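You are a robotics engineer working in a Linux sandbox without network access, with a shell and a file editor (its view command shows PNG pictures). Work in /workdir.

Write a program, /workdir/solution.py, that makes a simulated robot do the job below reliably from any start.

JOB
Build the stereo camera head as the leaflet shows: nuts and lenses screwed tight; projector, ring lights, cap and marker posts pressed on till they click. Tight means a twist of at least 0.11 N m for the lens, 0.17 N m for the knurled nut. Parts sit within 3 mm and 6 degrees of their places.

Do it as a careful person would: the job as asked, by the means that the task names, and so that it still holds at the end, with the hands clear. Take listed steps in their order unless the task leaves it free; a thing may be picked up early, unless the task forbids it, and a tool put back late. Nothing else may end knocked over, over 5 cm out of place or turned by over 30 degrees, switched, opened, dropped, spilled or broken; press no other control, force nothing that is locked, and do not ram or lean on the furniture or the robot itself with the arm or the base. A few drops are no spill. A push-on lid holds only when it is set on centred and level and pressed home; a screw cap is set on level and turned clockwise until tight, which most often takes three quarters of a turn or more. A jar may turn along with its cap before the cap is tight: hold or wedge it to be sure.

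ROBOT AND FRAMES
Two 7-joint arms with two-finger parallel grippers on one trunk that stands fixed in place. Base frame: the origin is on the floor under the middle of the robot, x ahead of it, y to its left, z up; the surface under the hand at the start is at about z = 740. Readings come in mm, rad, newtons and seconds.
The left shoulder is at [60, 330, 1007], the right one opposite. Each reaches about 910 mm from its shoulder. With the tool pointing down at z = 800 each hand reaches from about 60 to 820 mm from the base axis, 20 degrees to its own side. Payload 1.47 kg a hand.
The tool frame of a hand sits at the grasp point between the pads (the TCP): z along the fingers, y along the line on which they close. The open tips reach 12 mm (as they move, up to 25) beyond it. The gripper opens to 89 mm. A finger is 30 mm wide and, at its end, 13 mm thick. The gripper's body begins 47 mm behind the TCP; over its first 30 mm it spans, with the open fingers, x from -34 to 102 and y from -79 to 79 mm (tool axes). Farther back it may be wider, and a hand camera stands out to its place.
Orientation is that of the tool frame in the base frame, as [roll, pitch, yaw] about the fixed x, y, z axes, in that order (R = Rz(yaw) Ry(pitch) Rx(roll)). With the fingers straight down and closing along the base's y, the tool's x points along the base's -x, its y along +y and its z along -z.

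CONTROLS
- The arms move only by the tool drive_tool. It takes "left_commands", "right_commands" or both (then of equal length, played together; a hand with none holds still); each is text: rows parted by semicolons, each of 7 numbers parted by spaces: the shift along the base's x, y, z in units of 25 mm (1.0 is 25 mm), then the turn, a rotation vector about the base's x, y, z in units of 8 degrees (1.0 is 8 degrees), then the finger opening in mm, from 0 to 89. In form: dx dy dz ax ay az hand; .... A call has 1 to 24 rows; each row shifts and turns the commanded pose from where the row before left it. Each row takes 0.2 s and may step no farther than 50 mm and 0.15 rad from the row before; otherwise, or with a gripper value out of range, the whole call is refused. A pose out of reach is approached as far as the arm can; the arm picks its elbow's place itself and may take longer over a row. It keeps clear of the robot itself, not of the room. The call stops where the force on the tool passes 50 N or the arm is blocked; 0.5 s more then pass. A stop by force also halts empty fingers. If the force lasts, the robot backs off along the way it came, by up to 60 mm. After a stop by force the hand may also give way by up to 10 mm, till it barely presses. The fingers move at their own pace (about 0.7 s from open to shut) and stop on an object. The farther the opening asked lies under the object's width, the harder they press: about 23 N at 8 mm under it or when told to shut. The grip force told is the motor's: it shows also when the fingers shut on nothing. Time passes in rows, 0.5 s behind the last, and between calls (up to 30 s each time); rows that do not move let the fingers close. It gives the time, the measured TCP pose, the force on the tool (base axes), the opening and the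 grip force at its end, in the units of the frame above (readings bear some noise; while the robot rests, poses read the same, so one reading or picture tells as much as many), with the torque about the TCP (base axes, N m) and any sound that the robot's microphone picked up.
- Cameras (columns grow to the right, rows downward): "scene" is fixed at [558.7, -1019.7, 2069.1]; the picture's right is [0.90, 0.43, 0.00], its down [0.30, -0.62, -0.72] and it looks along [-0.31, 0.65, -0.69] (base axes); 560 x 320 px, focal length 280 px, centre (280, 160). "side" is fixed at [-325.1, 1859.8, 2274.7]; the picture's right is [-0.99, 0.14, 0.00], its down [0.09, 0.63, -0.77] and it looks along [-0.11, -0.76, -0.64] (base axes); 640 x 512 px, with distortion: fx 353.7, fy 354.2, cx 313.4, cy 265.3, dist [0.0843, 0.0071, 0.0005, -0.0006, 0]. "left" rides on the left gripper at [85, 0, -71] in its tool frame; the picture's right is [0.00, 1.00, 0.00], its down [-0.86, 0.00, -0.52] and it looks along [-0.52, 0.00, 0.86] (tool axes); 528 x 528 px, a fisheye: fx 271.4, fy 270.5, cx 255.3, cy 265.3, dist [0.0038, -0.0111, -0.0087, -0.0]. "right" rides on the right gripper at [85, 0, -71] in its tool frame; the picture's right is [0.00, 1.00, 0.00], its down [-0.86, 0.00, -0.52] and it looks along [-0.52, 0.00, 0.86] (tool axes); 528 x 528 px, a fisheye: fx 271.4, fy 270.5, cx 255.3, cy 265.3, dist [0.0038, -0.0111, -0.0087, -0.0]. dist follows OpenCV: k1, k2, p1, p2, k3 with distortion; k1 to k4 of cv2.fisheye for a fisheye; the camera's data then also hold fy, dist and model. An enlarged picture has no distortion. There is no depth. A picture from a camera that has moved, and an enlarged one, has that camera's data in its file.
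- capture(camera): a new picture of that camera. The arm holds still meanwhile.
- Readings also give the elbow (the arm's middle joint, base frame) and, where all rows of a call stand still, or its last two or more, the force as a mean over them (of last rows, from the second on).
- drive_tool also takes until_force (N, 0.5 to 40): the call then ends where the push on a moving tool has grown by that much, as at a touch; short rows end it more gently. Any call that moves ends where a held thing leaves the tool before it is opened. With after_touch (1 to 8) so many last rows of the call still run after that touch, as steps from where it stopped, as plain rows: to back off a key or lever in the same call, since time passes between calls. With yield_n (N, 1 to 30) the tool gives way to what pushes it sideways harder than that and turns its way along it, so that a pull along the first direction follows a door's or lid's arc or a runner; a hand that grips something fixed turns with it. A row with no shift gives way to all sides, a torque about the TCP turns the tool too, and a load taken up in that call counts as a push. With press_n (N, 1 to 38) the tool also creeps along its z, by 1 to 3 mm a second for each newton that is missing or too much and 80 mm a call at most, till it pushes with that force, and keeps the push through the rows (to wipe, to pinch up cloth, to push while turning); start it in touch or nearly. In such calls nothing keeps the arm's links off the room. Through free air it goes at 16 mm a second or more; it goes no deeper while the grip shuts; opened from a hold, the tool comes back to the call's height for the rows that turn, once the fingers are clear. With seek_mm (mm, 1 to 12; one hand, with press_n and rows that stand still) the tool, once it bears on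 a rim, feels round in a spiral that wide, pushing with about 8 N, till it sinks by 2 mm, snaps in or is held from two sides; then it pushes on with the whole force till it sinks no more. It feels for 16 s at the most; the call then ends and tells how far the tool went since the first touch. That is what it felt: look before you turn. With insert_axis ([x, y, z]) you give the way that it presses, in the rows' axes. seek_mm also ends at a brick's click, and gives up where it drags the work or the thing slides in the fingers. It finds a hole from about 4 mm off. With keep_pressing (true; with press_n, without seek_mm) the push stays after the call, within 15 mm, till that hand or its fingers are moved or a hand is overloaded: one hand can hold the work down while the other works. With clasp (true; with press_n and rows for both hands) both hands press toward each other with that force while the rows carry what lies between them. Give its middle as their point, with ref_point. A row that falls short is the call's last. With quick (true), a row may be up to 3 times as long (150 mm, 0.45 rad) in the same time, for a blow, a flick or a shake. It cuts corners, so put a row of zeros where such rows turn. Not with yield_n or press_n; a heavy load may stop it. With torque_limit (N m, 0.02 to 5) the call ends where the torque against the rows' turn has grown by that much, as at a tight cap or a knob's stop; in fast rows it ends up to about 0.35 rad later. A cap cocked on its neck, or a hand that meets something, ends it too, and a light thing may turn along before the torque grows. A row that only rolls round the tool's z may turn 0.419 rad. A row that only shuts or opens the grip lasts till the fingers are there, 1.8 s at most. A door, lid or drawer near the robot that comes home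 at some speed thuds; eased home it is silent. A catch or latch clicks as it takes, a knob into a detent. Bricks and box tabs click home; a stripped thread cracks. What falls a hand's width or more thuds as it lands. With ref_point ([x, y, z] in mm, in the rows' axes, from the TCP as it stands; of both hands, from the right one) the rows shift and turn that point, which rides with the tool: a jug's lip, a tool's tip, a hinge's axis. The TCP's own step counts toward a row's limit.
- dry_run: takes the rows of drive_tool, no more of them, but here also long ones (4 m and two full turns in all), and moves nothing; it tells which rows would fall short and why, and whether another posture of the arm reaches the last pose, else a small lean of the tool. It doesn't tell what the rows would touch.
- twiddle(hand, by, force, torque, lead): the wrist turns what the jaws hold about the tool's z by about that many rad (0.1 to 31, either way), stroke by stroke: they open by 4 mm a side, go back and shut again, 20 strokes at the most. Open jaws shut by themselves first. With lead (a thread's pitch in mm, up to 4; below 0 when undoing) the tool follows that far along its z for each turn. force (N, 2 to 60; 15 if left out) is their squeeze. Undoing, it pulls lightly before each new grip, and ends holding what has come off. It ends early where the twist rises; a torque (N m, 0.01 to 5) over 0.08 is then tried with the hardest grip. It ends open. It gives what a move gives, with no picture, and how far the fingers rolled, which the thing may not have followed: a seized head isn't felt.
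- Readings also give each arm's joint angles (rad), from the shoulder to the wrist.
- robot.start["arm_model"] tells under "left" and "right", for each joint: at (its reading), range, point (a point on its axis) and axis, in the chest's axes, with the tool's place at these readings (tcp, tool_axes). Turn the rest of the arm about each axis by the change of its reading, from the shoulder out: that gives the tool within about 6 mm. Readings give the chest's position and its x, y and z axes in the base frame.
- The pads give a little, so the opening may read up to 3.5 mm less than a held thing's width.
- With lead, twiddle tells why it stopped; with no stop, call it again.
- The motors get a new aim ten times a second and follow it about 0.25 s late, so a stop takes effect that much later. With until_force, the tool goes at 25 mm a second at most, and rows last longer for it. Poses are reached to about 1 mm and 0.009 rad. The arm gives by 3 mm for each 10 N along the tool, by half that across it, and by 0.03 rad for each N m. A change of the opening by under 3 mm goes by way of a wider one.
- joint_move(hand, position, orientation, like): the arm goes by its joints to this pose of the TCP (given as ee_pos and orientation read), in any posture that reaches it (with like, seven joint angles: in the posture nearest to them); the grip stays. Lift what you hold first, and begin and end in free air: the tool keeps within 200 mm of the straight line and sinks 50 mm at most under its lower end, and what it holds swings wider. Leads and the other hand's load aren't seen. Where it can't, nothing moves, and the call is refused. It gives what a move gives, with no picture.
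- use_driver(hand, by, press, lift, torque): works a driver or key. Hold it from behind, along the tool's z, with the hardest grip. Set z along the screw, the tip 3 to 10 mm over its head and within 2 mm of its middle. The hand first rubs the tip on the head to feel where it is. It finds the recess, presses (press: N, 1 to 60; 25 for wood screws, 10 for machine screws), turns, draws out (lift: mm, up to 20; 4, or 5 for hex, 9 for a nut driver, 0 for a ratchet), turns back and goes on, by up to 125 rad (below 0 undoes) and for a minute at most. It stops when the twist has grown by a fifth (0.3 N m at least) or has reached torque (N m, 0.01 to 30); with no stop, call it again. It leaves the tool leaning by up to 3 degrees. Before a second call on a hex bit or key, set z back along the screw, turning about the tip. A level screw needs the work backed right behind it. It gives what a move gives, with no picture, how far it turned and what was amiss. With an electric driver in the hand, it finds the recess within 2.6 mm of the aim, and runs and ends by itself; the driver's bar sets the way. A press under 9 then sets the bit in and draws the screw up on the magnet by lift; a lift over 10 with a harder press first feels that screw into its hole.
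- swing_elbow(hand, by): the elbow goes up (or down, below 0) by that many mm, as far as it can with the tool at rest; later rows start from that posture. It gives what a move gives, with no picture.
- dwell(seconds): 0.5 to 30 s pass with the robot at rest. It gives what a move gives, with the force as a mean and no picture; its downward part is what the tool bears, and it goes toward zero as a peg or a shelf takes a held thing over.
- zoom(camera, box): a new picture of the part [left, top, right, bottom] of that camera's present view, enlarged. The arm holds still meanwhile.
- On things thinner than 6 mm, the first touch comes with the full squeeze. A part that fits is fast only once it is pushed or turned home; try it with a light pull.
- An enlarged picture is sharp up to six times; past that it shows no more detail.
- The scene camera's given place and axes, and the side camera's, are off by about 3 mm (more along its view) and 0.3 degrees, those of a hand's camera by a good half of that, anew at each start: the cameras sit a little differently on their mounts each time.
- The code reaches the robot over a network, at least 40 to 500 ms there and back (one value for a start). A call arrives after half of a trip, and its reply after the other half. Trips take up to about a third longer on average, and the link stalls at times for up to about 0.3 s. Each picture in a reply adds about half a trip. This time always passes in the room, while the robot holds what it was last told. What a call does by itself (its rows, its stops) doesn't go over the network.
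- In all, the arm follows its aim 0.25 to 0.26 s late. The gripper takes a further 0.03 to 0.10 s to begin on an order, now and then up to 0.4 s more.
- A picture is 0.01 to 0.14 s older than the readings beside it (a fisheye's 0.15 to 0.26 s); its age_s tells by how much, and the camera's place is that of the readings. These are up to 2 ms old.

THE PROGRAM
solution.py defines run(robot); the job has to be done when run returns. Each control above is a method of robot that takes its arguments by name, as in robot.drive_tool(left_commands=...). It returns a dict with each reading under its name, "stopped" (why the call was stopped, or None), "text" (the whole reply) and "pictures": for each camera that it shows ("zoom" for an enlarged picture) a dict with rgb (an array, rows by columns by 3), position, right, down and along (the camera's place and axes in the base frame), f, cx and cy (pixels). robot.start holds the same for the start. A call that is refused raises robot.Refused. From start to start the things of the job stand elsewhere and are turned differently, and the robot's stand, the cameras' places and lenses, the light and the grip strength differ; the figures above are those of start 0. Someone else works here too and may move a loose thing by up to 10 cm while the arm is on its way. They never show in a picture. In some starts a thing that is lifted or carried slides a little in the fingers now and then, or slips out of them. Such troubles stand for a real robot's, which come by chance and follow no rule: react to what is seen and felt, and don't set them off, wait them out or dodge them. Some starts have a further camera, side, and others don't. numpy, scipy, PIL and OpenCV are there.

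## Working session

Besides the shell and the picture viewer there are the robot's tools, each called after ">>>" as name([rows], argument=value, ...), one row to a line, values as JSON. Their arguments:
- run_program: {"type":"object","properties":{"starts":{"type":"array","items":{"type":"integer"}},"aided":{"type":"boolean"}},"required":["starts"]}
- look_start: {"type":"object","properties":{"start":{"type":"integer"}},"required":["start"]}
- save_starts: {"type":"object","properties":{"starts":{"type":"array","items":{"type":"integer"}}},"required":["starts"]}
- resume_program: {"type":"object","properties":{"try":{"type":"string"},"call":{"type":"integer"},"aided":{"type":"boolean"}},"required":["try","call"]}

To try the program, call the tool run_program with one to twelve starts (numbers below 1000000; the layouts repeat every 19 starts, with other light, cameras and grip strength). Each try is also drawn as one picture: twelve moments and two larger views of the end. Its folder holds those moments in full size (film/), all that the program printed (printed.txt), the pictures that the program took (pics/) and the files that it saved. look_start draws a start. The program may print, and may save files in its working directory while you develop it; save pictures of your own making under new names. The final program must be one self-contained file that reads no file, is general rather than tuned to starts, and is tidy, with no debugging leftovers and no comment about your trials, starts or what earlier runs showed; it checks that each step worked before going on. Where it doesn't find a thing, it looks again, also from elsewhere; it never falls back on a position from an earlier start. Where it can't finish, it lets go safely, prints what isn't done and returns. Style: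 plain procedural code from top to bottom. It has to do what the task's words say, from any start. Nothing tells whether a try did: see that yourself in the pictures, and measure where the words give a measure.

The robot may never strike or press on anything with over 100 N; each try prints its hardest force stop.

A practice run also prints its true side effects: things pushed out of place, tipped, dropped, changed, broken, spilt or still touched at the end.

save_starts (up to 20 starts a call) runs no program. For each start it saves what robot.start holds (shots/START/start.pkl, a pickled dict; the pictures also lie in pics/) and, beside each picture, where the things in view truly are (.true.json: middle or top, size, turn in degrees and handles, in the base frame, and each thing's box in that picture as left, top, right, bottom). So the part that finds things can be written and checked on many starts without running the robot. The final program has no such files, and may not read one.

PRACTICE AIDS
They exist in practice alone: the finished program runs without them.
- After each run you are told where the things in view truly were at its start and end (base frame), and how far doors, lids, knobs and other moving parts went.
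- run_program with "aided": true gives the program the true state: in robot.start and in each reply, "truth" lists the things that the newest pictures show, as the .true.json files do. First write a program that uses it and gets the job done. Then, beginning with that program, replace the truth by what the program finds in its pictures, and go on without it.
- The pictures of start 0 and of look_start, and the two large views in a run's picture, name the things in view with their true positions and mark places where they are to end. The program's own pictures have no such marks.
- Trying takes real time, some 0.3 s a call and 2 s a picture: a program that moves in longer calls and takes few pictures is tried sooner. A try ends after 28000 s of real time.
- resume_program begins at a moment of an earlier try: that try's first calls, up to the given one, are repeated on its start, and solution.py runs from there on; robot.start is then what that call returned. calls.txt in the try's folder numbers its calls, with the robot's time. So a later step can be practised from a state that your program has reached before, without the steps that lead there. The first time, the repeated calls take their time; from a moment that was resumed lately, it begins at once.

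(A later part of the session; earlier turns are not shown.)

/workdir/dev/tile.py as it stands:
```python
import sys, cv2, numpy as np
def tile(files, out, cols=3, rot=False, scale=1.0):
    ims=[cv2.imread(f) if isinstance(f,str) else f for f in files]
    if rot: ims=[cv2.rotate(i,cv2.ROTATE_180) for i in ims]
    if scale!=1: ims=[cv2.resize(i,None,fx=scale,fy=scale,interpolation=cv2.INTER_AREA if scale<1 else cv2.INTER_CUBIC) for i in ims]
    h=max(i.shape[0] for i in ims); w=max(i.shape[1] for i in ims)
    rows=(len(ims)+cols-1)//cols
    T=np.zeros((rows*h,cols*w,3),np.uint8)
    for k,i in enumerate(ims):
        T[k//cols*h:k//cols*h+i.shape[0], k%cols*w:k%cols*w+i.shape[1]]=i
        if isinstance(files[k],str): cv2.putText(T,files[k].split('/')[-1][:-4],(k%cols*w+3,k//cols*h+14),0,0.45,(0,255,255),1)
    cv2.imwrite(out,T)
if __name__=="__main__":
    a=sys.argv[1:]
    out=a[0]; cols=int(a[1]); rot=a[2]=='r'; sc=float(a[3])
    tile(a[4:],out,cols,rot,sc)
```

```bash
cd /workdir && sed -n 1,520p src/b_head.py
```

```text
# ------------------------------------------------------------------ free room

def assembly():
    """The body with all that has been built onto it."""
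    return shape(BODY, *(moved(KINDS[name].shape, *spot, KINDS[name].seat) for name, spot in state.built))


def seat_of(name, spot):
    return state.body @ pose((*spot, KINDS[name].seat))


def middle_of(name, place):
    return apply(place, (0, 0, KINDS[name].size[2] / 2))


def solid_corners(form):
    """For each solid of a shape, points that span it."""
    cos, sin = round_trip(16)
    for box in form["boxes"]:
        yield list(product(*box.reshape(2, 3).T))
    rods = [*form["rods"], *((x, y, radius, z - radius, z + radius) for x, y, z, radius in form["balls"])]
    for x, y, radius, z0, z1 in rods:
        yield np.vstack([np.c_[x + radius * cos, y + radius * sin, z + 0 * cos] for z in (z0, z1)])


def map_cells(points):
    cells = np.rint((np.asarray(points)[..., :2] - MAP_CORNER) / MAP_CELL).astype(np.int32)
    return np.clip(cells, 0, np.array(MAP_SIZE) - 1)


def height_map(but=None, margin=0.0):
    """The height of all known things but one, each widened by the margin."""
    pieces = [(KINDS[thing.name].shape, thing.pose) for thing in state.things if thing is not but]
    pieces += [(assembly(), state.body), *state.fixtures]
    solids = [apply(place, corners) for form, place in pieces for corners in solid_corners(form)]
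    heights = np.full(MAP_SIZE, state.table, np.float32)
    for corners in sorted(solids, key=lambda points: points[:, 2].max()):
        cv2.fillConvexPoly(heights, cv2.convexHull(map_cells(corners)[:, ::-1].astype(np.int32)),
                           corners[:, 2].max() + 1.5)
    width = 2 * round(margin / MAP_CELL) + 1
    return cv2.dilate(heights, cv2.getStructuringElement(cv2.MORPH_ELLIPSE, (width, width)))


def height_at(heights, points):
    cells = map_cells(points)
    return heights[cells[..., 0], cells[..., 1]]


def room_under(points, place, heights):
    """How far these points of a frame could sink from this place before they met something."""
    world = apply(place, points)
    return (world[:, 2] - height_at(heights, world)).min()


def box_points(box, spacing):
    lines = [np.linspace(low, high, int((high - low) / spacing) + 2) for low, high in zip(box[:3], box[3:])]
    return np.array(list(product(*lines)))


@lru_cache(maxsize=None)
def hand_points(*gaps):
    """Points that fill the hand, with its fingers at each of these openings."""
    fingers = [box_points(box, 7) for gap in gaps for box in hand_boxes(gap)[:4]]
    return np.vstack(fingers + [box_points(box, 11) for box in hand_boxes(gaps[0])[4:]])


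def part_points(name):
    x, y, height = KINDS[name].size
    return box_points((-x, -y, 0, x, y, height), 9)


def shoulder_of(hand):
    return np.add(state.reading["chest position"], (60, 330 * SIDE[hand], 0))


def spare_reach(hand, tool):
    """How much farther the arm could stretch with its tool in this pose."""
    x, y, z = apply(np.linalg.inv(tool), shoulder_of(hand))
    return 645 - np.hypot(z + 247, np.hypot(x, y) - 76)


def yaw_of(tool):
    return np.degrees(np.arctan2(-tool[0, 1], tool[1, 1]))


def bearing(hand, tool):
    x, y, _ = apply(tool, (0, 0, -247)) - shoulder_of(hand)
    return np.degrees(np.arctan2(y, x))


def wrist_turn(hand, tool):
    """The turn of the wrist joint for this pose; its range runs from 10 to 370."""
    return (SIDE[hand] * (yaw_of(tool) - bearing(hand, tool)) - 10) % 360 + 10


# ------------------------------------------------------------------ moving and looking

def call(control, **arguments):
    reply = getattr(state.robot, control)(**arguments)
    state.reading.update(reply)
    state.clicked |= "snap" in str(reply.get("heard"))
    return reply


def tool_pose(hand):
    attitude = Rotation.from_euler("xyz", state.reading[hand + "_orientation"]).as_matrix()
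    return pose(state.reading[hand + "_ee_pos"], attitude)


def gap_of(hand):
    return state.reading[hand + "_finger_gap"]


def row(shift, spin, opening):
    return " ".join(f"{value:.4f}" for value in (*np.divide(shift, 25), *np.degrees(spin) / 8, min(opening, 89)))


def play(hand, rows, goal, trust, **options):
    """Plays rows that lead to the goal, and notes where the hand is aimed afterwards: the
    arm lands a little off, and trust tells how much of that will stay. Gives why it stopped."""
    arm = state.hands[hand]
    for first in range(0, len(rows), 24):
        reply = call("drive_tool", **{hand + "_commands": ";".join(rows[first:first + 24])}, **options)
        if reply["stopped"]:
            break
    if reply["stopped"] or "press_n" in options:
        trust = 1.0
    elif "out of reach" in reply["text"]:
        trust = 0.0
    arm.aim = twisted(goal, trust * twist_to(goal, tool_pose(hand)))
    if arm.load and (gap_of(hand) < 5 or "left the tool" in str(reply["stopped"])):
        name, arm.load = arm.load.thing.name, None
        raise Trouble(f"the {name} slipped out of the fingers")
    return reply["stopped"]


def drive(hand, *path, opening=None, stride=45.0, pause=0, **options):
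    """Drives a hand through poses in straight lines. Gives why it stopped, if it did."""
    arm = state.hands[hand]
    arm.opening = arm.opening if opening is None else opening
    rows, last, length = [], arm.aim, 0.0
    for goal in path:
        shift, spin = goal[:3, 3] - last[:3, 3], turn_between(last, goal)
        count = int(max(np.linalg.norm(shift) / stride, np.linalg.norm(spin) / 0.14)) + 1
        rows += [row(shift / count, spin / count, arm.opening)] * count
        last, length = goal, length + np.linalg.norm(shift) + 100 * np.linalg.norm(spin)
    rows += [row((0, 0, 0), (0, 0, 0), arm.opening)] * pause
    return play(hand, rows, last, 1.0 if length > 40 else 0.5, **options)


def set_fingers(hand, opening):
    drive(hand, opening=opening, pause=1)


def route(hand, start, goal):
    """Poses along the straight way, turning in the direction that the wrist allows."""
    swing = (SIDE[hand] * (wrist_turn(hand, goal) - wrist_turn(hand, start))
             + bearing(hand, goal) - bearing(hand, start))
    lean = turn_between(start, pose(goal[:3, 3], turn("z", -swing) @ goal[:3, :3]))
    shift = goal[:3, 3] - start[:3, 3]
    count = int(max(np.linalg.norm(shift) / 35, (np.radians(abs(swing)) + np.linalg.norm(lean)) / 0.135)) + 1
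    return [pose(start[:3, 3] + share * shift,
                 turn("z", share * swing) @ Rotation.from_rotvec(share * lean).as_matrix() @ start[:3, :3])
            for share in np.linspace(0, 1, count + 1)]


def travel(hand, goal, opening=None):
    """Goes up, across and down to a pose, with the hand and its load clear of all things."""
    arm = state.hands[hand]
    arm.parked = False
    path = route(hand, arm.aim, goal)
    if state.body is not None:
        points = hand_points(round(gap_of(hand)), round(arm.opening if opening is None else opening))
        if arm.load:
            points = np.vstack([points, apply(arm.load.hold, part_points(arm.load.thing.name))])
        heights = height_map(arm.load and arm.load.thing, 16)
        if apart(arm.aim, goal) > 30:
            heights = np.maximum(heights, state.table + 45)
        level = max(place[2, 3] + 10 - room_under(points, place, heights) for place in path)
        path = [raised(place, max(level - place[2, 3], 0)) for place in path]
    if path[0][2, 3] > arm.aim[2, 3] + 2 and drive(hand, path[0], stride=20):
        raise Trouble("the hand was stopped on its way up")
    ending = [path[-1], goal] if path[-1][2, 3] > goal[2, 3] + 2 else []
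    if drive(hand, *path[1:], opening=opening) or ending and drive(hand, goal, stride=20):
        raise Trouble("the hand was stopped on its way")


def park(hand):
    side = SIDE[hand]
    if not state.hands[hand].parked:
        travel(hand, pose((380, 350 * side, state.table + 260), fingers_down(70 * side)))
        state.hands[hand].parked = True


def make_way_for(hand):
    park("left" if hand == "right" else "right")


def settle(hand, goal, point=(0, 0, 0)):
    """Drives to a pose nearby, till a point of the tool is right over where it should be."""
    for _ in range(4):
        stopped = drive(hand, goal, stride=5, until_force=4)
        if stopped or np.linalg.norm((apply(tool_pose(hand), point) - apply(goal, point))[:2]) < 0.6:
            break


def zoom(hand, box):
    picture = call("zoom", camera=hand, box=[int(value) for value in np.clip(box, 0, 527)])["pictures"]["zoom"]
    return make_view(hand, picture, [(shape(boxes=hand_boxes(gap_of(hand))[:6]), tool_pose(hand))])


def look(hand, centre, radius):
    """An enlarged picture, from the hand's fisheye camera, of what lies round a point."""
    arm = state.hands[hand]
    x, y, z = local = apply(np.linalg.inv(tool_pose(hand) @ arm.mount), centre)
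    angle = np.arctan2(np.hypot(x, y), z)
    bent = angle * (1 + np.dot(arm.lens["dist"][:4], angle ** np.array([2, 4, 6, 8])))
    pixel = np.array([x, y]) / (np.hypot(x, y) + 1e-9) * bent * arm.lens["f"] + (arm.lens["cx"], arm.lens["cy"])
    half = np.clip(arm.lens["f"] * np.arctan(radius / np.linalg.norm(local)), 25, 190)
    pixel = np.clip(pixel, half, 527 - half)
    return zoom(hand, [*(pixel - half), *(pixel + half)])


def look_from(hand, centre, radius, yaw, distance, slant):
    """Looks at a point from this distance, on a ray that slants toward the fingers."""
    attitude = fingers_down(yaw)
    ray = np.array([-np.sin(np.radians(slant)), 0, np.cos(np.radians(slant))])
    goal = pose(centre - attitude @ (state.hands[hand].mount[:3, 3] + distance * ray), attitude)
    inward = (shoulder_of(hand) - goal[:3, 3]) * (1, 1, 0)
    while spare_reach(hand, goal) < 30 and np.linalg.norm(inward) > 300:
        goal = shifted(goal, 0.02 * inward)
        inward *= 0.98
    make_way_for(hand)
    travel(hand, goal, 89)
    return look(hand, centre, radius)


# ------------------------------------------------------------------ finding the things

def survey(offset):
    """Pictures of the whole table from high above."""
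    views = []
    for x in (315, 575):
        for hand, side in SIDE.items():
            travel(hand, pose((x + offset, (205 + offset) * side, state.table + 380), fingers_down(10 * side)), 89)
        views += [zoom(hand, (left, 110, left + 203, 300)) for hand in SIDE for left in (75, 232)]
    return views


def rests(name):
    """The poses in which a part may have come to lie after a fall."""
    x, y, height = KINDS[name].size
    result = [np.eye(4)]
    if name != "face plate" and height > x:
        result.append(pose((-height / 2, 0, x), turn("y", 90)))
        if x != y:
            result.append(pose((0, height / 2, y), turn("x", 90)))
    return result


def sightings(name, search, poses, count):
    """Where the pictures of a search show a thing of this kind, the likeliest first."""
    spec, result = KINDS[name], []
    for rest in poses:
        for guess, rough in candidates(spec, search, rest, count + 4):
            views = [view for view in search.views if in_picture(view, project(view, middle_of(name, guess)))]
            if views:
                place = fit(spec.shape, guess, views, leeway_of(3, 3, 0.3, 0, 0, 5), 3.5, np.eye(3))
                score = rough * likeness(spec.shape, place, views) * colour_match(spec.shape, place, views)
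                result.append((score, place))
    return [place for score, place in sorted(result, key=lambda pair: -pair[0]) if score > 0.13]


def lacking(name):
    """How many parts of this kind are neither built in nor known on the table."""
    return (sum(step[0] == name for step in STEPS[len(state.built):])
            - sum(thing.name == name for thing in state.things))


def note_parts(search, fallen):
    """Adds the lacking parts that a search shows to the known ones."""
    for name in KINDS:
        if not lacking(name):
            continue
        poses = rests(name) if fallen else [pose((0, 0, 8 * (name == "marker post")))]
        for place in sightings(name, search, poses, lacking(name)):
            on_rack = name == "marker post" and not fallen
            free = height_at(height_map(), middle_of(name, place)) < state.table + (21 if on_rack else 2)
            if lacking(name) and free:
                state.things.append(Record(name=name, pose=place, fast=False))
                if on_rack:
                    state.fixtures.append((RACK, pose(place[:3, 3], state.body[:3, :3])))


def find_body(search):
    """Takes the body's pose from a search, if it shows there."""
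    spec = KINDS["body"]
    KINDS["body"] = kind(assembly(), spec.size, spec.symmetry)
    found = sightings("body", search, [np.eye(4)], 0)
    if found:
        state.body = found[0]
    return bool(found)


def calibrate(views):
    """Looks at the body from all sides with both hands to learn how their cameras sit."""
    views = list(views)
    for hand, side in SIDE.items():
        for yaw, distance, slant in ((45, 230, 25), (135, 270, 5), (225, 230, 5)):
            centre = state.body[:3, 3] + (0, 30 * side, 22)
            views.append(look_from(hand, centre, 150, yaw * side, distance, slant))
    state.body = fit_cameras(views, state.body)
    state.body[2, 3] = state.table
    return views


def take_stock(needed, last_seen=None):
    """Finds the body and the loose parts anew, looking again from elsewhere for a needed one."""
    for offset in (0, 50, -40):
        search = Record(views=survey(offset), area=WORK_AREA, maps={})
        first_time = state.body is None
        if not find_body(search):
            continue
        state.things = []
        note_parts(search, fallen=False)
        if first_time:
            calibrate(search.views)
            state.things, state.fixtures, search.maps = [], [], {}
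            note_parts(search, fallen=False)
        if lacking(needed) and last_seen is not None:
            look_round(last_seen)
        if lacking(needed):
            note_parts(search, fallen=True)
        if any(thing.name == needed for thing in state.things):
            return
    raise Trouble(f"the {needed if state.body is not None else 'body'} is nowhere to be seen")


def look_round(point):
    """Searches closely, from three sides, round the point where a part was last."""
    hand = "left" if point[1] > 0 else "right"
    centre = np.array([point[0], point[1], state.table])
    views = [look_from(hand, centre, 170, yaw * SIDE[hand], 280, 10) for yaw in (30, 130, 230)]
    search = Record(views=views, area=np.repeat(centre[:2], 2) + (-150, 150, -150, 150), maps={})
    for fallen in (False, True):
        note_parts(search, fallen)


def measure_body(view):
    """The body slides easily, so it is measured again whenever it is about to be worked on."""
    form = assembly()
    place = fit(form, state.body, [view], leeway_of(10, 10, 0.5, 0.02, 0.02, 3), 6.0)
    if likeness(form, place, [view]) < 0.45:
        raise Trouble("the body is not where it was")
    state.body = pose(place[:3, 3], turn("z", heading(place)))


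def measure_thing(hand, thing):
    spec = KINDS[thing.name]
    view = look(hand, middle_of(thing.name, thing.pose), 14 + max(spec.size[1], 0.55 * spec.size[2], 25))
    view = screened(view, (assembly(), state.body))
    place, score = best_fit(spec.shape, [thing.pose], view, leeway_of(5, 5, 0.4, 0.1, 0.1, 5), 5.0, np.eye(3))
    if score < 0.55:
        raise Trouble(f"the {thing.name} is not where it was")
    thing.pose = place


# ------------------------------------------------------------------ choosing a grip

@lru_cache(maxsize=None)
def grips(name):
    """Ways to grip a part: the tool's pose in the part's frame, the width held, and a cost."""
    spec, result = KINDS[name], []
    height, depth = spec.hold
    offsets = (0, -20, 20, -40, 40) if spec.size[1] > 100 else (0, -7, 7)
    leans = (0, -7, 7, -14, 14, -22, 22, -30, 30, -38, 38, -46, 46, -54, 54, -62, 62)
    for yaw, lean, offset, share in product(range(0, 360, 90 if spec.symmetry else 15), leans, offsets, (1, 0.65, 0.3)):
        width = 2 * spec.size[0 if yaw % 180 else 1]
        if width < 75:
            attitude = fingers_down(yaw, lean)
            tool = pose(UP * height + attitude @ (offset, 0, share * depth - tip_reach(width)), attitude)
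            result.append(Record(pose=tool, width=width, lean=lean, offset=offset,
                                 family=(yaw % (spec.symmetry or 15), lean, offset, share),
                                 cost=abs(lean) + 14 * abs(offset) / offsets[-1] + 20 * (1 - share)))
    return result


def strain(hand, tool):
    """How awkward a pose is for an arm; infinite if it can't be counted on."""
    spare, wrist, across = spare_reach(hand, raised(tool, 30)), wrist_turn(hand, tool), -SIDE[hand] * tool[1, 3]
    if spare < 14 or not 45 < wrist < 335 or across > 190 or abs(tool[2, 1]) > 0.1 or tool[2, 2] > -0.45:
        return np.inf
    return 0.6 * max(50 - spare, 0) + 0.03 * abs(wrist - 130) + 0.04 * max(across + 60, 0)


def crowding(tool, width, maps):
    """How tight the room is for the hand in this pose, and how far it may open there."""
    for heights, (_, leeway, cost) in zip(maps, MARGINS):
        opening = round(width + 2 * leeway)
        if room_under(hand_points(opening, round(width)), tool, heights) > 0.6:
            return cost, opening
    return np.inf, None


def plan_move(things, targets, straight=False):
    """Chooses a thing, a hand and a grip with which it can be brought to one of the targets."""
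    options, best, landings = [], None, {}
    for number, thing in enumerate(things):
        maps = [height_map(thing, margin) for margin, _, _ in MARGINS]
        for hand, grip in product(SIDE, grips(thing.name)):
            if not (straight and (grip.lean or grip.offset)):
                cost = grip.cost + strain(hand, thing.pose @ grip.pose) + 0.05 * apart(thing.pose, targets[0])
                options.append((cost, number, hand, grip, maps))
    for cost, number, hand, grip, maps in sorted(options, key=lambda option: option[0]):
        if cost >= (best.cost if best else np.inf):
            break
        thing = things[number]
        tightness, opening = crowding(thing.pose @ grip.pose, grip.width, maps)
        if opening is None:
            continue
        key = number, hand, grip.family
        if key not in landings:
            landings[key] = landing(hand, thing.name, grip, targets, maps)
        if landings[key] and cost + tightness + landings[key].cost < (best.cost if best else np.inf):
            end = landings[key]
            best = Record(cost=cost + tightness + end.cost, thing=thing, hand=hand, grip=grip, opening=opening,
                          target=end.tool @ np.linalg.inv(grip.pose), release=end.opening)
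    return best


def landing(hand, name, grip, targets, maps):
    """The best tool pose in which a part held in this grip can be set on one of the targets."""
    best = None
    for target, yaw in product(targets, range(0, 360, KINDS[name].symmetry or 15)):
        tool = target @ pose((0, 0, 0), turn("z", yaw)) @ grip.pose
        cost = strain(hand, tool)
        if cost < (best.cost if best else np.inf):
            tightness, opening = crowding(tool, grip.width, maps)
            if cost + tightness < (best.cost if best else np.inf):
                best = Record(cost=cost + tightness, tool=tool, opening=opening)
    return best


def free_spots(thing):
    """Upright poses on the table near the body where there is room for a part and a hand."""
    heights = height_map(thing, KINDS[thing.name].size[0] + 32)
    spots = [pose(apply(state.body, (x, y, 0))) for x in range(-140, 141, 20) for y in range(-260, 261, 20)]
    spots = [spot for spot in spots if height_at(heights, spot[:3, 3]) < state.table + 1]
    return sorted(spots, key=lambda spot: abs(spot[1, 3]) + 0.5 * spot[0, 3])[:40:5]


# ------------------------------------------------------------------ handling parts

def take(plan):
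    """Goes to a part, watching that it stays in place, and grips it."""
    hand, thing, grip = plan.hand, plan.thing, plan.grip
    planned = thing.pose
    top = apply(thing.pose, part_points(thing.name))[:, 2].max()
    over = top + 5 - apply(thing.pose @ grip.pose, hand_points(plan.opening))[:, 2].min()
    make_way_for(hand)
    travel(hand, raised(thing.pose @ grip.pose, over + 25), plan.opening)
    for height in (over, 3):
        measure_thing(hand, thing)
        if apart(planned, thing.pose) > 8:
            raise Trouble(f"the {thing.name} has moved")
        if drive(hand, raised(thing.pose @ grip.pose, height), stride=4, until_force=5):
            raise Trouble(f"the fingers met something on their way to the {thing.name}")
    drive(hand, thing.pose @ grip.pose, stride=2, until_force=5)
    set_fingers(hand, 0)
    if not -4.5 < gap_of(hand) - grip.width < 2.5:
        raise Trouble(f"the fingers did not get the {thing.name}")
    miss = apply(np.linalg.inv(tool_pose(hand)), (thing.pose @ grip.pose)[:3, 3])
    state.hands[hand].load = Record(thing=thing, hold=pose(miss * (1, 0, 1)) @ np.linalg.inv(grip.pose))


def tool_for(hand, place):
    """The tool pose that brings the held part to this place."""
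    return place @ np.linalg.inv(state.hands[hand].load.hold)


def held_pose(hand):
    return tool_pose(hand) @ state.hands[hand].load.hold


def measure_load(hand, view):
    """Measures how the part sits in the fingers, where it may have slid and tilted."""
    load = state.hands[hand].load
    spec = KINDS[load.thing.name]
    starts = [raised(held_pose(hand), -sunk) for sunk in (0, 2.5, 5, 7.5)]
    place, score = best_fit(spec.shape, starts, view, leeway_of(4, 1.5, 4, 3, 3, 3), 3.0, tool_pose(hand)[:3, :3])
    if score < 0.45:
        raise Trouble(f"the {load.thing.name} hangs askew in the fingers")
    load.hold = np.linalg.inv(tool_pose(hand)) @ place


def let_go(hand, opening):
    arm = state.hands[hand]
    if arm.load:
        arm.load.thing.pose, arm.load = held_pose(hand), None
    set_fingers(hand, opening)
    drive(hand, raised(arm.aim, 30), stride=10)


def set_down(hand, place, opening):
    """Stands the held part on the table."""
    travel(hand, raised(tool_for(hand, place), 20))
    drive(hand, raised(tool_for(hand, place), -4), stride=2, until_force=3)
    let_go(hand, opening)


def pull_plate_closer(thing):
    """Rakes the plate toward the robot with leaning fingertips if it lies too far out."""
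    hand = "left" if thing.pose[1, 3] > 0 else "right"
    outward = thing.pose[:3, 0] * np.sign(thing.pose[0, 0])
    upright = pose(thing.pose[:3, 3] + UP * 50, fingers_down(0))
    heights, pull = height_map(thing, 8), 0
    while spare_reach(hand, shifted(upright, -pull * outward)) < 45 and pull < 120:
        ahead = shifted(thing.pose, -(pull + 22) * outward)
```

```bash
cd /workdir && sed -n 520,770p src/b_head.py; cat dev/diag.py; cat dev/off.py; cat dev/L.sh; ls; ls runs 2>/dev/null | tail -30
```

```text
        ahead = shifted(thing.pose, -(pull + 22) * outward)
        if room_under(part_points(thing.name), ahead, heights) < -2:
            break
        pull += 4
    if pull < 15:
        return
    attitude = fingers_down(np.degrees(np.arctan2(-outward[1], -outward[0])), 35)

    def rake(beyond):
        edge = apply(thing.pose, (0, 0, 0)) * (1, 1, 0) + (29 + beyond) * outward + UP * (state.table + 2)
        return pose(edge - attitude @ (-15, 0, tip_reach(70)), attitude)

    make_way_for(hand)
    travel(hand, raised(rake(16), 50), 70)
    for height in (18, 0):
        measure_thing(hand, thing)
        drive(hand, raised(rake(16), height), stride=3, until_force=4)
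    start = tool_pose(hand)
    drive(hand, rake(4 - pull), stride=5, until_force=12)
    thing.pose = shifted(thing.pose, -outward * max(apart(start, tool_pose(hand)) - 12, 0))
    drive(hand, shifted(state.hands[hand].aim, 5 * outward + 45 * UP), stride=10)
    measure_thing(hand, thing)


# ------------------------------------------------------------------ building

def aim_at_seat(hand, name, spot, turned):
    """Holds the part over its place and measures both in the same pictures. Gives the pose
    in which the part will be home."""
    spec = KINDS[name]
    hover = spec.rim - spec.seat + 20
    wide_part = spec.size[1] > 100
    aside = (-65 * wide_part, 0, hover)
    travel(hand, shifted(tool_for(hand, seat_of(name, spot) @ turned), aside))
    rim = apply(seat_of(name, spot), (0, 0, spec.rim - spec.seat))
    view = wide = look(hand, rim, 140 if wide_part else 115)
    if not wide_part:
        view = look(hand, rim + UP * (6 + spec.size[2] / 2), 22 + max(spec.size[0], spec.size[2] / 2))
    measure_load(hand, view)
    in_hand = (spec.shape, held_pose(hand))
    measure_body(screened(wide, in_hand))
    seat = seat_of(name, spot)
    if spec.base:
        form, height = spec.base
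        expected = state.body @ pose((*spot, height))
        place, score = best_fit(form, [expected], screened(view, in_hand, *covers(height)),
                                leeway_of(0.6, 0.6, 0.05, 0, 0, 0), 1.5)
        if score > 0.4:
            seat = shifted(seat, (place - expected)[:3, 3] * (1, 1, 0))
    return seat @ turned


def covers(height):
    """The plate, if it is on, hides what stands on the body at this height."""
    return [(PLATE, seat_of("face plate", (0, 0)))] if height < 46 and len(state.built) > 3 else []


def enter(hand, home):
    """Lowers the held part into the mouth of its place, feeling for it if it lands on the rim."""
    load = state.hands[hand].load
    spec = KINDS[load.thing.name]
    drop = spec.rim - spec.seat
    inside = drop - (1.1 if spec.pitch else 3)
    settle(hand, raised(tool_for(hand, home), drop + 3.5), load.hold[:3, 3])
    drive(hand, raised(tool_for(hand, home), drop - 7), stride=1.5, until_force=3)
    if held_pose(hand)[2, 3] - home[2, 3] > inside:
        drive(hand, pause=2, press_n=6, seek_mm=3, insert_axis=[0, 0, -1])
    return held_pose(hand)[2, 3] - home[2, 3] < inside


def push_home(hand, home):
    """Pushes the held part straight down till it is home. Tells whether it clicked, if it should."""
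    arm = state.hands[hand]
    spec = KINDS[arm.load.thing.name]
    for force in (6, 10, 14, 18):
        left = held_pose(hand)[2, 3] - home[2, 3]
        if left < 2 and (state.clicked or not spec.clicks):
            break
        if left > 9:
            drive(hand, raised(arm.aim, 6 - left), stride=3, until_force=force)
            left = held_pose(hand)[2, 3] - home[2, 3]
        drive(hand, raised(arm.aim, -left - force / 3), stride=1.5, until_force=force)
    return state.clicked or not spec.clicks


def roll(hand, clockwise, sink, opening):
    """Rows that turn the tool about the upright, in rad, and the pose in which they end."""
    aim = state.hands[hand].aim
    count = int(abs(clockwise) / 0.41) + 1
    rows = [row(np.divide(sink, count), -UP * clockwise / count, opening)] * count
    return rows, pose(aim[:3, 3] + sink, turn("z", -np.degrees(clockwise)) @ aim[:3, :3])


def screw_tight(hand, home, opening):
    """Runs the gripped part down its thread in long strokes and tightens it. Tells whether
    the twist that was asked for came up."""
    arm = state.hands[hand]
    spec = KINDS[arm.load.thing.name]
    axis, lowest = arm.aim[:3, 3].copy(), tool_for(hand, home)[2, 3]
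    load, arm.load = arm.load, None
    for _ in range(10):
        wound = SIDE[hand] * state.reading[hand + "_joint angles"][6]
        axis[2] = max(axis[2] - spec.pitch * (wound + 2.9) / (2 * np.pi), lowest)
        rows, goal = roll(hand, wound + 2.9, axis - arm.aim[:3, 3], 0)
        if play(hand, rows, goal, 0.5, torque_limit=0.55 * spec.torque):
            break
        wound = SIDE[hand] * state.reading[hand + "_joint angles"][6]
        rows, goal = roll(hand, wound - 2.9, axis - arm.aim[:3, 3], opening)
        still = (0, 0, 0), (0, 0, 0)
        play(hand, [row(*still, opening), *rows, row(*still, 0)], goal, 0.5)
        if abs(gap_of(hand) - 2 * spec.size[0]) > 4.5:
            raise Trouble(f"the {load.thing.name} left its thread")
    for _ in range(3):
        reply = call("twiddle", hand=hand, by=4, lead=spec.pitch, torque=spec.torque)
        arm.aim, arm.opening = tool_pose(hand), gap_of(hand)
        if reply["stopped"]:
            break
    load.thing.pose = pose((*arm.aim[:2, 3], home[2, 3]))
    return "rose to the torque" in str(reply["stopped"])


def inspect(hand, thing, spot):
    """Looks how a part that has been let go sits on the body. Gives its height over its seat
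    if it is centred and upright there, else None."""
    spec = KINDS[thing.name]
    view = look(hand, middle_of(thing.name, seat_of(thing.name, spot)), max(85, spec.size[1]))
    measure_body(screened(view, (spec.shape, thing.pose)) if spec.size[1] < 100 else view)
    starts = [raised(thing.pose, height) for height in (0, -3, 3, 6)]
    place, score = best_fit(spec.shape, starts, screened(view, (assembly(), state.body)), leeway_of(4, 4, 4, 3, 3, 3))
    if score < 0.45:
        raise Trouble(f"the {thing.name} is not where it was put")
    seat = seat_of(thing.name, spot)
    if apart(place, seat) > 2.5 or tilt(place) > 5:
        thing.pose = place
        return None
    thing.pose = pose(place[:3, 3], turn("z", heading(place)))
    return place[2, 3] - seat[2, 3]


def fetch(name, spot):
    """Grips a loose part so that it can be set on its place, moving it to a better spot first if needed."""
    for _ in range(3):
        things = [thing for thing in state.things if thing.name == name]
        if name == "face plate":
            pull_plate_closer(things[0])
        plan = plan_move(things, [seat_of(name, spot)])
        if plan:
            take(plan)
            return plan
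        spots = free_spots(things[0])
        plan = spots and plan_move(things, spots)
        if not plan:
            break
        take(plan)
        set_down(plan.hand, plan.target, plan.release)
    raise Trouble(f"there is no way to grip the {name}")


def put_on(name, spot):
    """Brings a part to its place and starts it there. Gives the part and the hand that did it."""
    spec = KINDS[name]
    plan = fetch(name, spot)
    hand, turned = plan.hand, np.linalg.inv(seat_of(name, spot)) @ plan.target
    state.clicked = False
    for _ in range(3):
        home = aim_at_seat(hand, name, spot, turned)
        if enter(hand, home):
            plan.thing.fast = not spec.pitch and push_home(hand, home)
            let_go(hand, plan.release)
            return plan.thing, hand
    raise Trouble(f"the {name} does not go into its place")


def fasten(thing, spot):
    """Grips a part that has been started on its place, and screws or pushes it home."""
    spec, home = KINDS[thing.name], seat_of(thing.name, spot)
    plan = plan_move([thing], [home], straight=bool(spec.pitch))
    if not plan:
        raise Trouble(f"there is no way to grip the {thing.name}")
    take(plan)
    if spec.pitch:
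        thing.fast = screw_tight(plan.hand, home, plan.grip.width + 9)
    else:
        thing.fast = push_home(plan.hand, home)
    let_go(plan.hand, plan.opening)
    return plan.hand


def back_off():
    """Puts back whatever the hands hold and lifts them clear."""
    for hand, arm in state.hands.items():
        if arm.load:
            opening = gap_of(hand) + 12
            try:
                set_down(hand, arm.load.thing.pose, opening)
            except Trouble:
                arm.load = None
                drive(hand, raised(arm.aim, -100), stride=3, until_force=3)
                let_go(hand, opening)
        elif arm.opening < gap_of(hand) - 3:
            let_go(hand, gap_of(hand) + 12)


def install(name, spot):
    """One step of the leaflet, tried again after each trouble. Tells whether it is done."""
    spec, last_seen = KINDS[name], None
    for attempt in range(8):
        try:
            if attempt or not any(thing.name == name for thing in state.things):
                take_stock(name, last_seen)
            thing, hand = put_on(name, spot)
            for _ in range(4):
                height = inspect(hand, thing, spot)
                if height is None or height > spec.rim - spec.seat:
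                    thing, hand = put_on(name, spot)
                elif thing.fast and height < 2.2:
                    state.things.remove(thing)
                    state.built.append((name, spot))
                    return True
                else:
                    hand = fasten(thing, spot)
        except Trouble as trouble:
            print(f"Trying again: {trouble}.")
            working = [hand for hand, arm in state.hands.items() if not arm.parked]
            last_seen = tool_pose(working[0])[:3, 3] if working else None
            back_off()
    return False


def begin(robot):
    state.robot, state.reading = robot, dict(robot.start)
    state.body, state.built, state.things, state.fixtures = None, [], [], []
    for hand in SIDE:
        lens = robot.start["pictures"].get(hand) or robot.capture(camera=hand)["pictures"][hand]
        state.hands[hand] = Record(aim=tool_pose(hand), opening=89, load=None, parked=False, lens=lens,
                                   mount=np.linalg.inv(tool_pose(hand)) @ camera_pose(lens), camera_error=np.eye(4))


def run(robot):
    begin(robot)
    for name, spot in STEPS:
        if not install(name, spot):
            print("Not done:", ", ".join(step[0] for step in STEPS[len(state.built):]))
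            break
    else:
        print("The stereo camera head is built.")
    for hand in SIDE:
        park(hand)


# ---- development only: logging against the truth
import pickle, time, traceback
LOG, REPLIES, TRUTH = [], [], {}
_N = {"stereo head body": "body", "dot projector": "projector", "diffuser cap": "cap", "knurled nut": "nut"}
np.set_printoptions(precision=1, suppress=True, linewidth=200)
def log(*a):
    LOG.append(f"{len(REPLIES):4d} {state.reading.get('clock', 0):5.0f} " + " ".join(str(x) for x in a))
    with open("log.txt", "a") as f: f.write(LOG[-1] + "\n")
def true_of(name, point):
    c = [t for t in state.reading.get("truth") or [] if _N.get(t["name"], t["name"]) == name]
    if not c: return "-"
    t = min(c, key=lambda t: np.linalg.norm(np.subtract(t["centre"], point)))
    return f"true-est {np.subtract(t['centre'], point)} yaw {t['yaw']} tilt {t['tilt']}"
def wrap(name, after=None, before=None):
    inner = globals()[name]
    def outer(*a, **k):
        b = before(*a, **k) if before else None
        r = inner(*a, **k)
        if after: after(r, b, *a, **k)
        return r
    globals()[name] = outer
def _call(r, b, control, **k):
    pics = {c: {x: y for x, y in p.items() if x != "rgb"} for c, p in r.get("pictures", {}).items()}
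    REPLIES.append((control, k, dict(r, pictures=pics)))
    extra = {x: str(v)[:70] for x, v in r.items() if v is not None and not x.startswith(("stopped in", "left_", "right_", "chest", "text", "pictures", "clock", "truth", "left joints", "right joints"))}
    if "stopped" in extra: extra["stopped"] = str(r["stopped"]).split("): ")[-1].split(";")[0][:60]
    h = "left" if "left_commands" in k or k.get("hand") == "left" else "right"
    if extra and control != "zoom": log("   ", control[:5], {x: v for x, v in k.items() if "commands" not in x and x != "hand"}, extra, r[h + "_ee_pos"], "F", r[h + "_contact_force"], "gap", r[h + "_finger_gap"])
wrap("call", _call)
SCORE = [0]
def _bf(r, b, *a, **k): SCORE[0] = round(float(r[1]), 2)
wrap("best_fit", _bf)
def _lk(r, b, *a, **k): SCORE[0] = round(float(r), 2)
wrap("likeness", _lk)
wrap("install", None, lambda name, spot: log("==", name, spot))
wrap("take_stock", lambda r, b, *a: log("stock", [(t.name[:4], t.pose[:2, 3].round().astype(int).tolist(), round(tilt(t.pose))) for t in state.things] if len(state.built) else len(state.things), "body", state.body[:3, 3], round(heading(state.body), 1)))
wrap("calibrate", lambda r, b, *a: log("cameras", [twist_to(np.eye(4), h.camera_error) * [1, 1, 1, 57.3, 57.3, 57.3] for h in state.hands.values()]))
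wrap("plan_move", lambda r, b, *a, **k: log("plan", r and (r.hand, round(r.cost), r.grip.family, "at", r.thing.pose[:3, 3], "yaw", round(yaw_of(r.thing.pose @ r.grip.pose)), "->", round(yaw_of(r.target @ r.grip.pose)), r.opening, r.release)))
wrap("measure_thing", lambda r, b, hand, t: log("  thing", SCORE[0], "moved", t.pose[:3, 3] - b[:3, 3], true_of(t.name, middle_of(t.name, t.pose))), lambda hand, t: t.pose)
wrap("measure_body", lambda r, b, v: log("  body", SCORE[0], "moved", state.body[:3, 3] - b[:3, 3], round(heading(state.body), 2), true_of("body", middle_of("body", state.body))), lambda v: state.body)
def _ml(r, b, hand, v):
    l = state.hands[hand].load; d = tool_pose(hand) @ b
    log("  load", SCORE[0], "slid", held_pose(hand)[:3, 3] - d[:3, 3], np.degrees(turn_between(d, held_pose(hand))), true_of(l.thing.name, middle_of(l.thing.name, held_pose(hand))))
wrap("measure_load", _ml, lambda hand, v: state.hands[hand].load.hold)
wrap("aim_at_seat", lambda r, b, hand, name, spot, turned: log("  seat", SCORE[0], "shift", (r - seat_of(name, spot))[:2, 3]))
HOME = [None]
def _rel(hand): return held_pose(hand)[:3, 3] - HOME[0][:3, 3]
def _drive(r, b, hand, *p, **k):
    if HOME[0] is not None and state.hands[hand].load: log("     rel", _rel(hand), round(tilt(held_pose(hand)), 1), "stop" if r else "", {x: v for x, v in k.items() if x in ("until_force", "press_n")})
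wrap("drive", _drive)
def _home(hand, home): HOME[0] = home
def _done(tag):
    def f(r, b, *a): HOME[0] = None; log("  " + tag, r)
    return f
wrap("enter", _done("entered"), _home)
wrap("push_home", _done("pushed"), _home)
wrap("back_off", None, lambda: HOME.__setitem__(0, None) or log("!! back off", traceback.format_exc().strip().split("\n")[-1], "score", SCORE[0]))
wrap("screw_tight", lambda r, b, *a: log("  tight", r, "calls", len(REPLIES) - b), lambda *a: len(REPLIES))
wrap("inspect", lambda r, b, hand, t, spot: log("  inspect", SCORE[0], "height", r and round(r, 1), "off", (t.pose - seat_of(t.name, spot))[:2, 3], true_of(t.name, middle_of(t.name, t.pose))))
wrap("pull_plate_closer", lambda r, b, t: log("  raked", t.pose[:3, 3] - b[:3, 3], round(heading(t.pose) - heading(b), 1)), lambda t: t.pose)
_run = run
def run(robot):
    t0 = time.process_time()
    try:
        _run(robot)
    finally:
        log("end", "cpu", round(time.process_time() - t0))
        pickle.dump((dict(robot.start, pictures={c: {x: y for x, y in p.items() if x != "rgb"} for c, p in robot.start["pictures"].items()}), REPLIES), open("replies.pkl", "wb"))
import sys,pickle,time,glob; sys.path.insert(0,'/workdir/dev')
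exec(open('/workdir/src/a_head.py').read()+open('/workdir/src/b_head.py').read())
from tile import tile
NAME={"stereo head body":"body","dot projector":"projector","diffuser cap":"cap","knurled nut":"nut"}
def nm(t): return NAME.get(t['name'],t['name'])
def reset():
    for h in SIDE: state.hands[h]=Record(camera_error=np.eye(4))
    state.table=740.
def tool(s): return pose(s['pose'][0],Rotation.from_euler('xyz',s['pose'][1]).as_matrix())
def mk(s): return make_view(s['hand'],s['pic'],[(shape(boxes=hand_boxes(s['gap'])[:6]),tool(s))])
def data(r): return pickle.load(open(r+'/data.pkl','rb'))
def truths(D):
    T={}
    for t in D['start']['truth']+[t for s in D['shots'][:8] for t in s['truth']]:
        if nm(t) in KINDS: T[(nm(t),tuple(t['centre']))]=t
    return list(T.values())
def tpose(t):
    n=nm(t); return pose((t['centre'][0],t['centre'][1],748 if n=='marker post' else 740),turn('z',t['yaw']+90))
def draw(view,items,k=1):
    im=cv2.resize(np.clip(view.image[:,:,::-1],0,255).astype(np.uint8),None,fx=k,fy=k)
    for form,place in items:
        p,a,m,c=edge_misfits(view,form,place,0.7)
        for u,w in zip(project(view,p),c): cv2.circle(im,tuple(np.round(((u+.5)*k-.5)*16).astype(int)),20,(0,255,0) if w>.5 else (0,0,255),-1,cv2.LINE_AA,4)
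    return im
RUNS=[f'/workdir/runs/019_start{n}' for n in (4,6,7,8,9,10,11,12,15)]
def calibrated(r):
    D=data(r); V=[mk(s) for s in D['shots']]; T=truths(D); reset()
    tb=tpose([t for t in T if nm(t)=='body'][0])
    b=fit_cameras([V[i] for i in list(range(8))+[8,9,10,12,13,14]],shifted(tb,(1,-1,0)))
    return D,V,T,b,tb
np.set_printoptions(precision=2,suppress=True,linewidth=200)
#!/bin/sh
# compact log: L.sh RUN FROMCALL TOCALL
awk -v a=${2:-0} -v b=${3:-9999} '$1>=a && $1<=b' /workdir/runs/$1/log.txt | grep -v "changed by as much as was asked" | sed -e "s/array(//g; s/'until_force'/uf/; s/'stopped': //; s/, 'insert_axis': \[0, 0, -1\]//; s/the left tool went since the first touch/went/; s/the right tool went since the first touch/went/; s/true-est/E/; s/  */ /g" | cut -c1-${4:-170}
__pycache__
build.sh
dev
pics
runs
shots
solution.py
src
start0
v
006_start0
007_start0
008_start0
009_start0
010_start0
011_start0
012_start0
013_start0
014_start0
015_start0
016_start0
017_start0
018_start1
018_start2
018_start3
019_start10
019_start11
019_start12
019_start13
019_start14
019_start15
019_start4
019_start5
019_start6
019_start7
019_start8
019_start9
020_start0
021_start17
021_start4
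```

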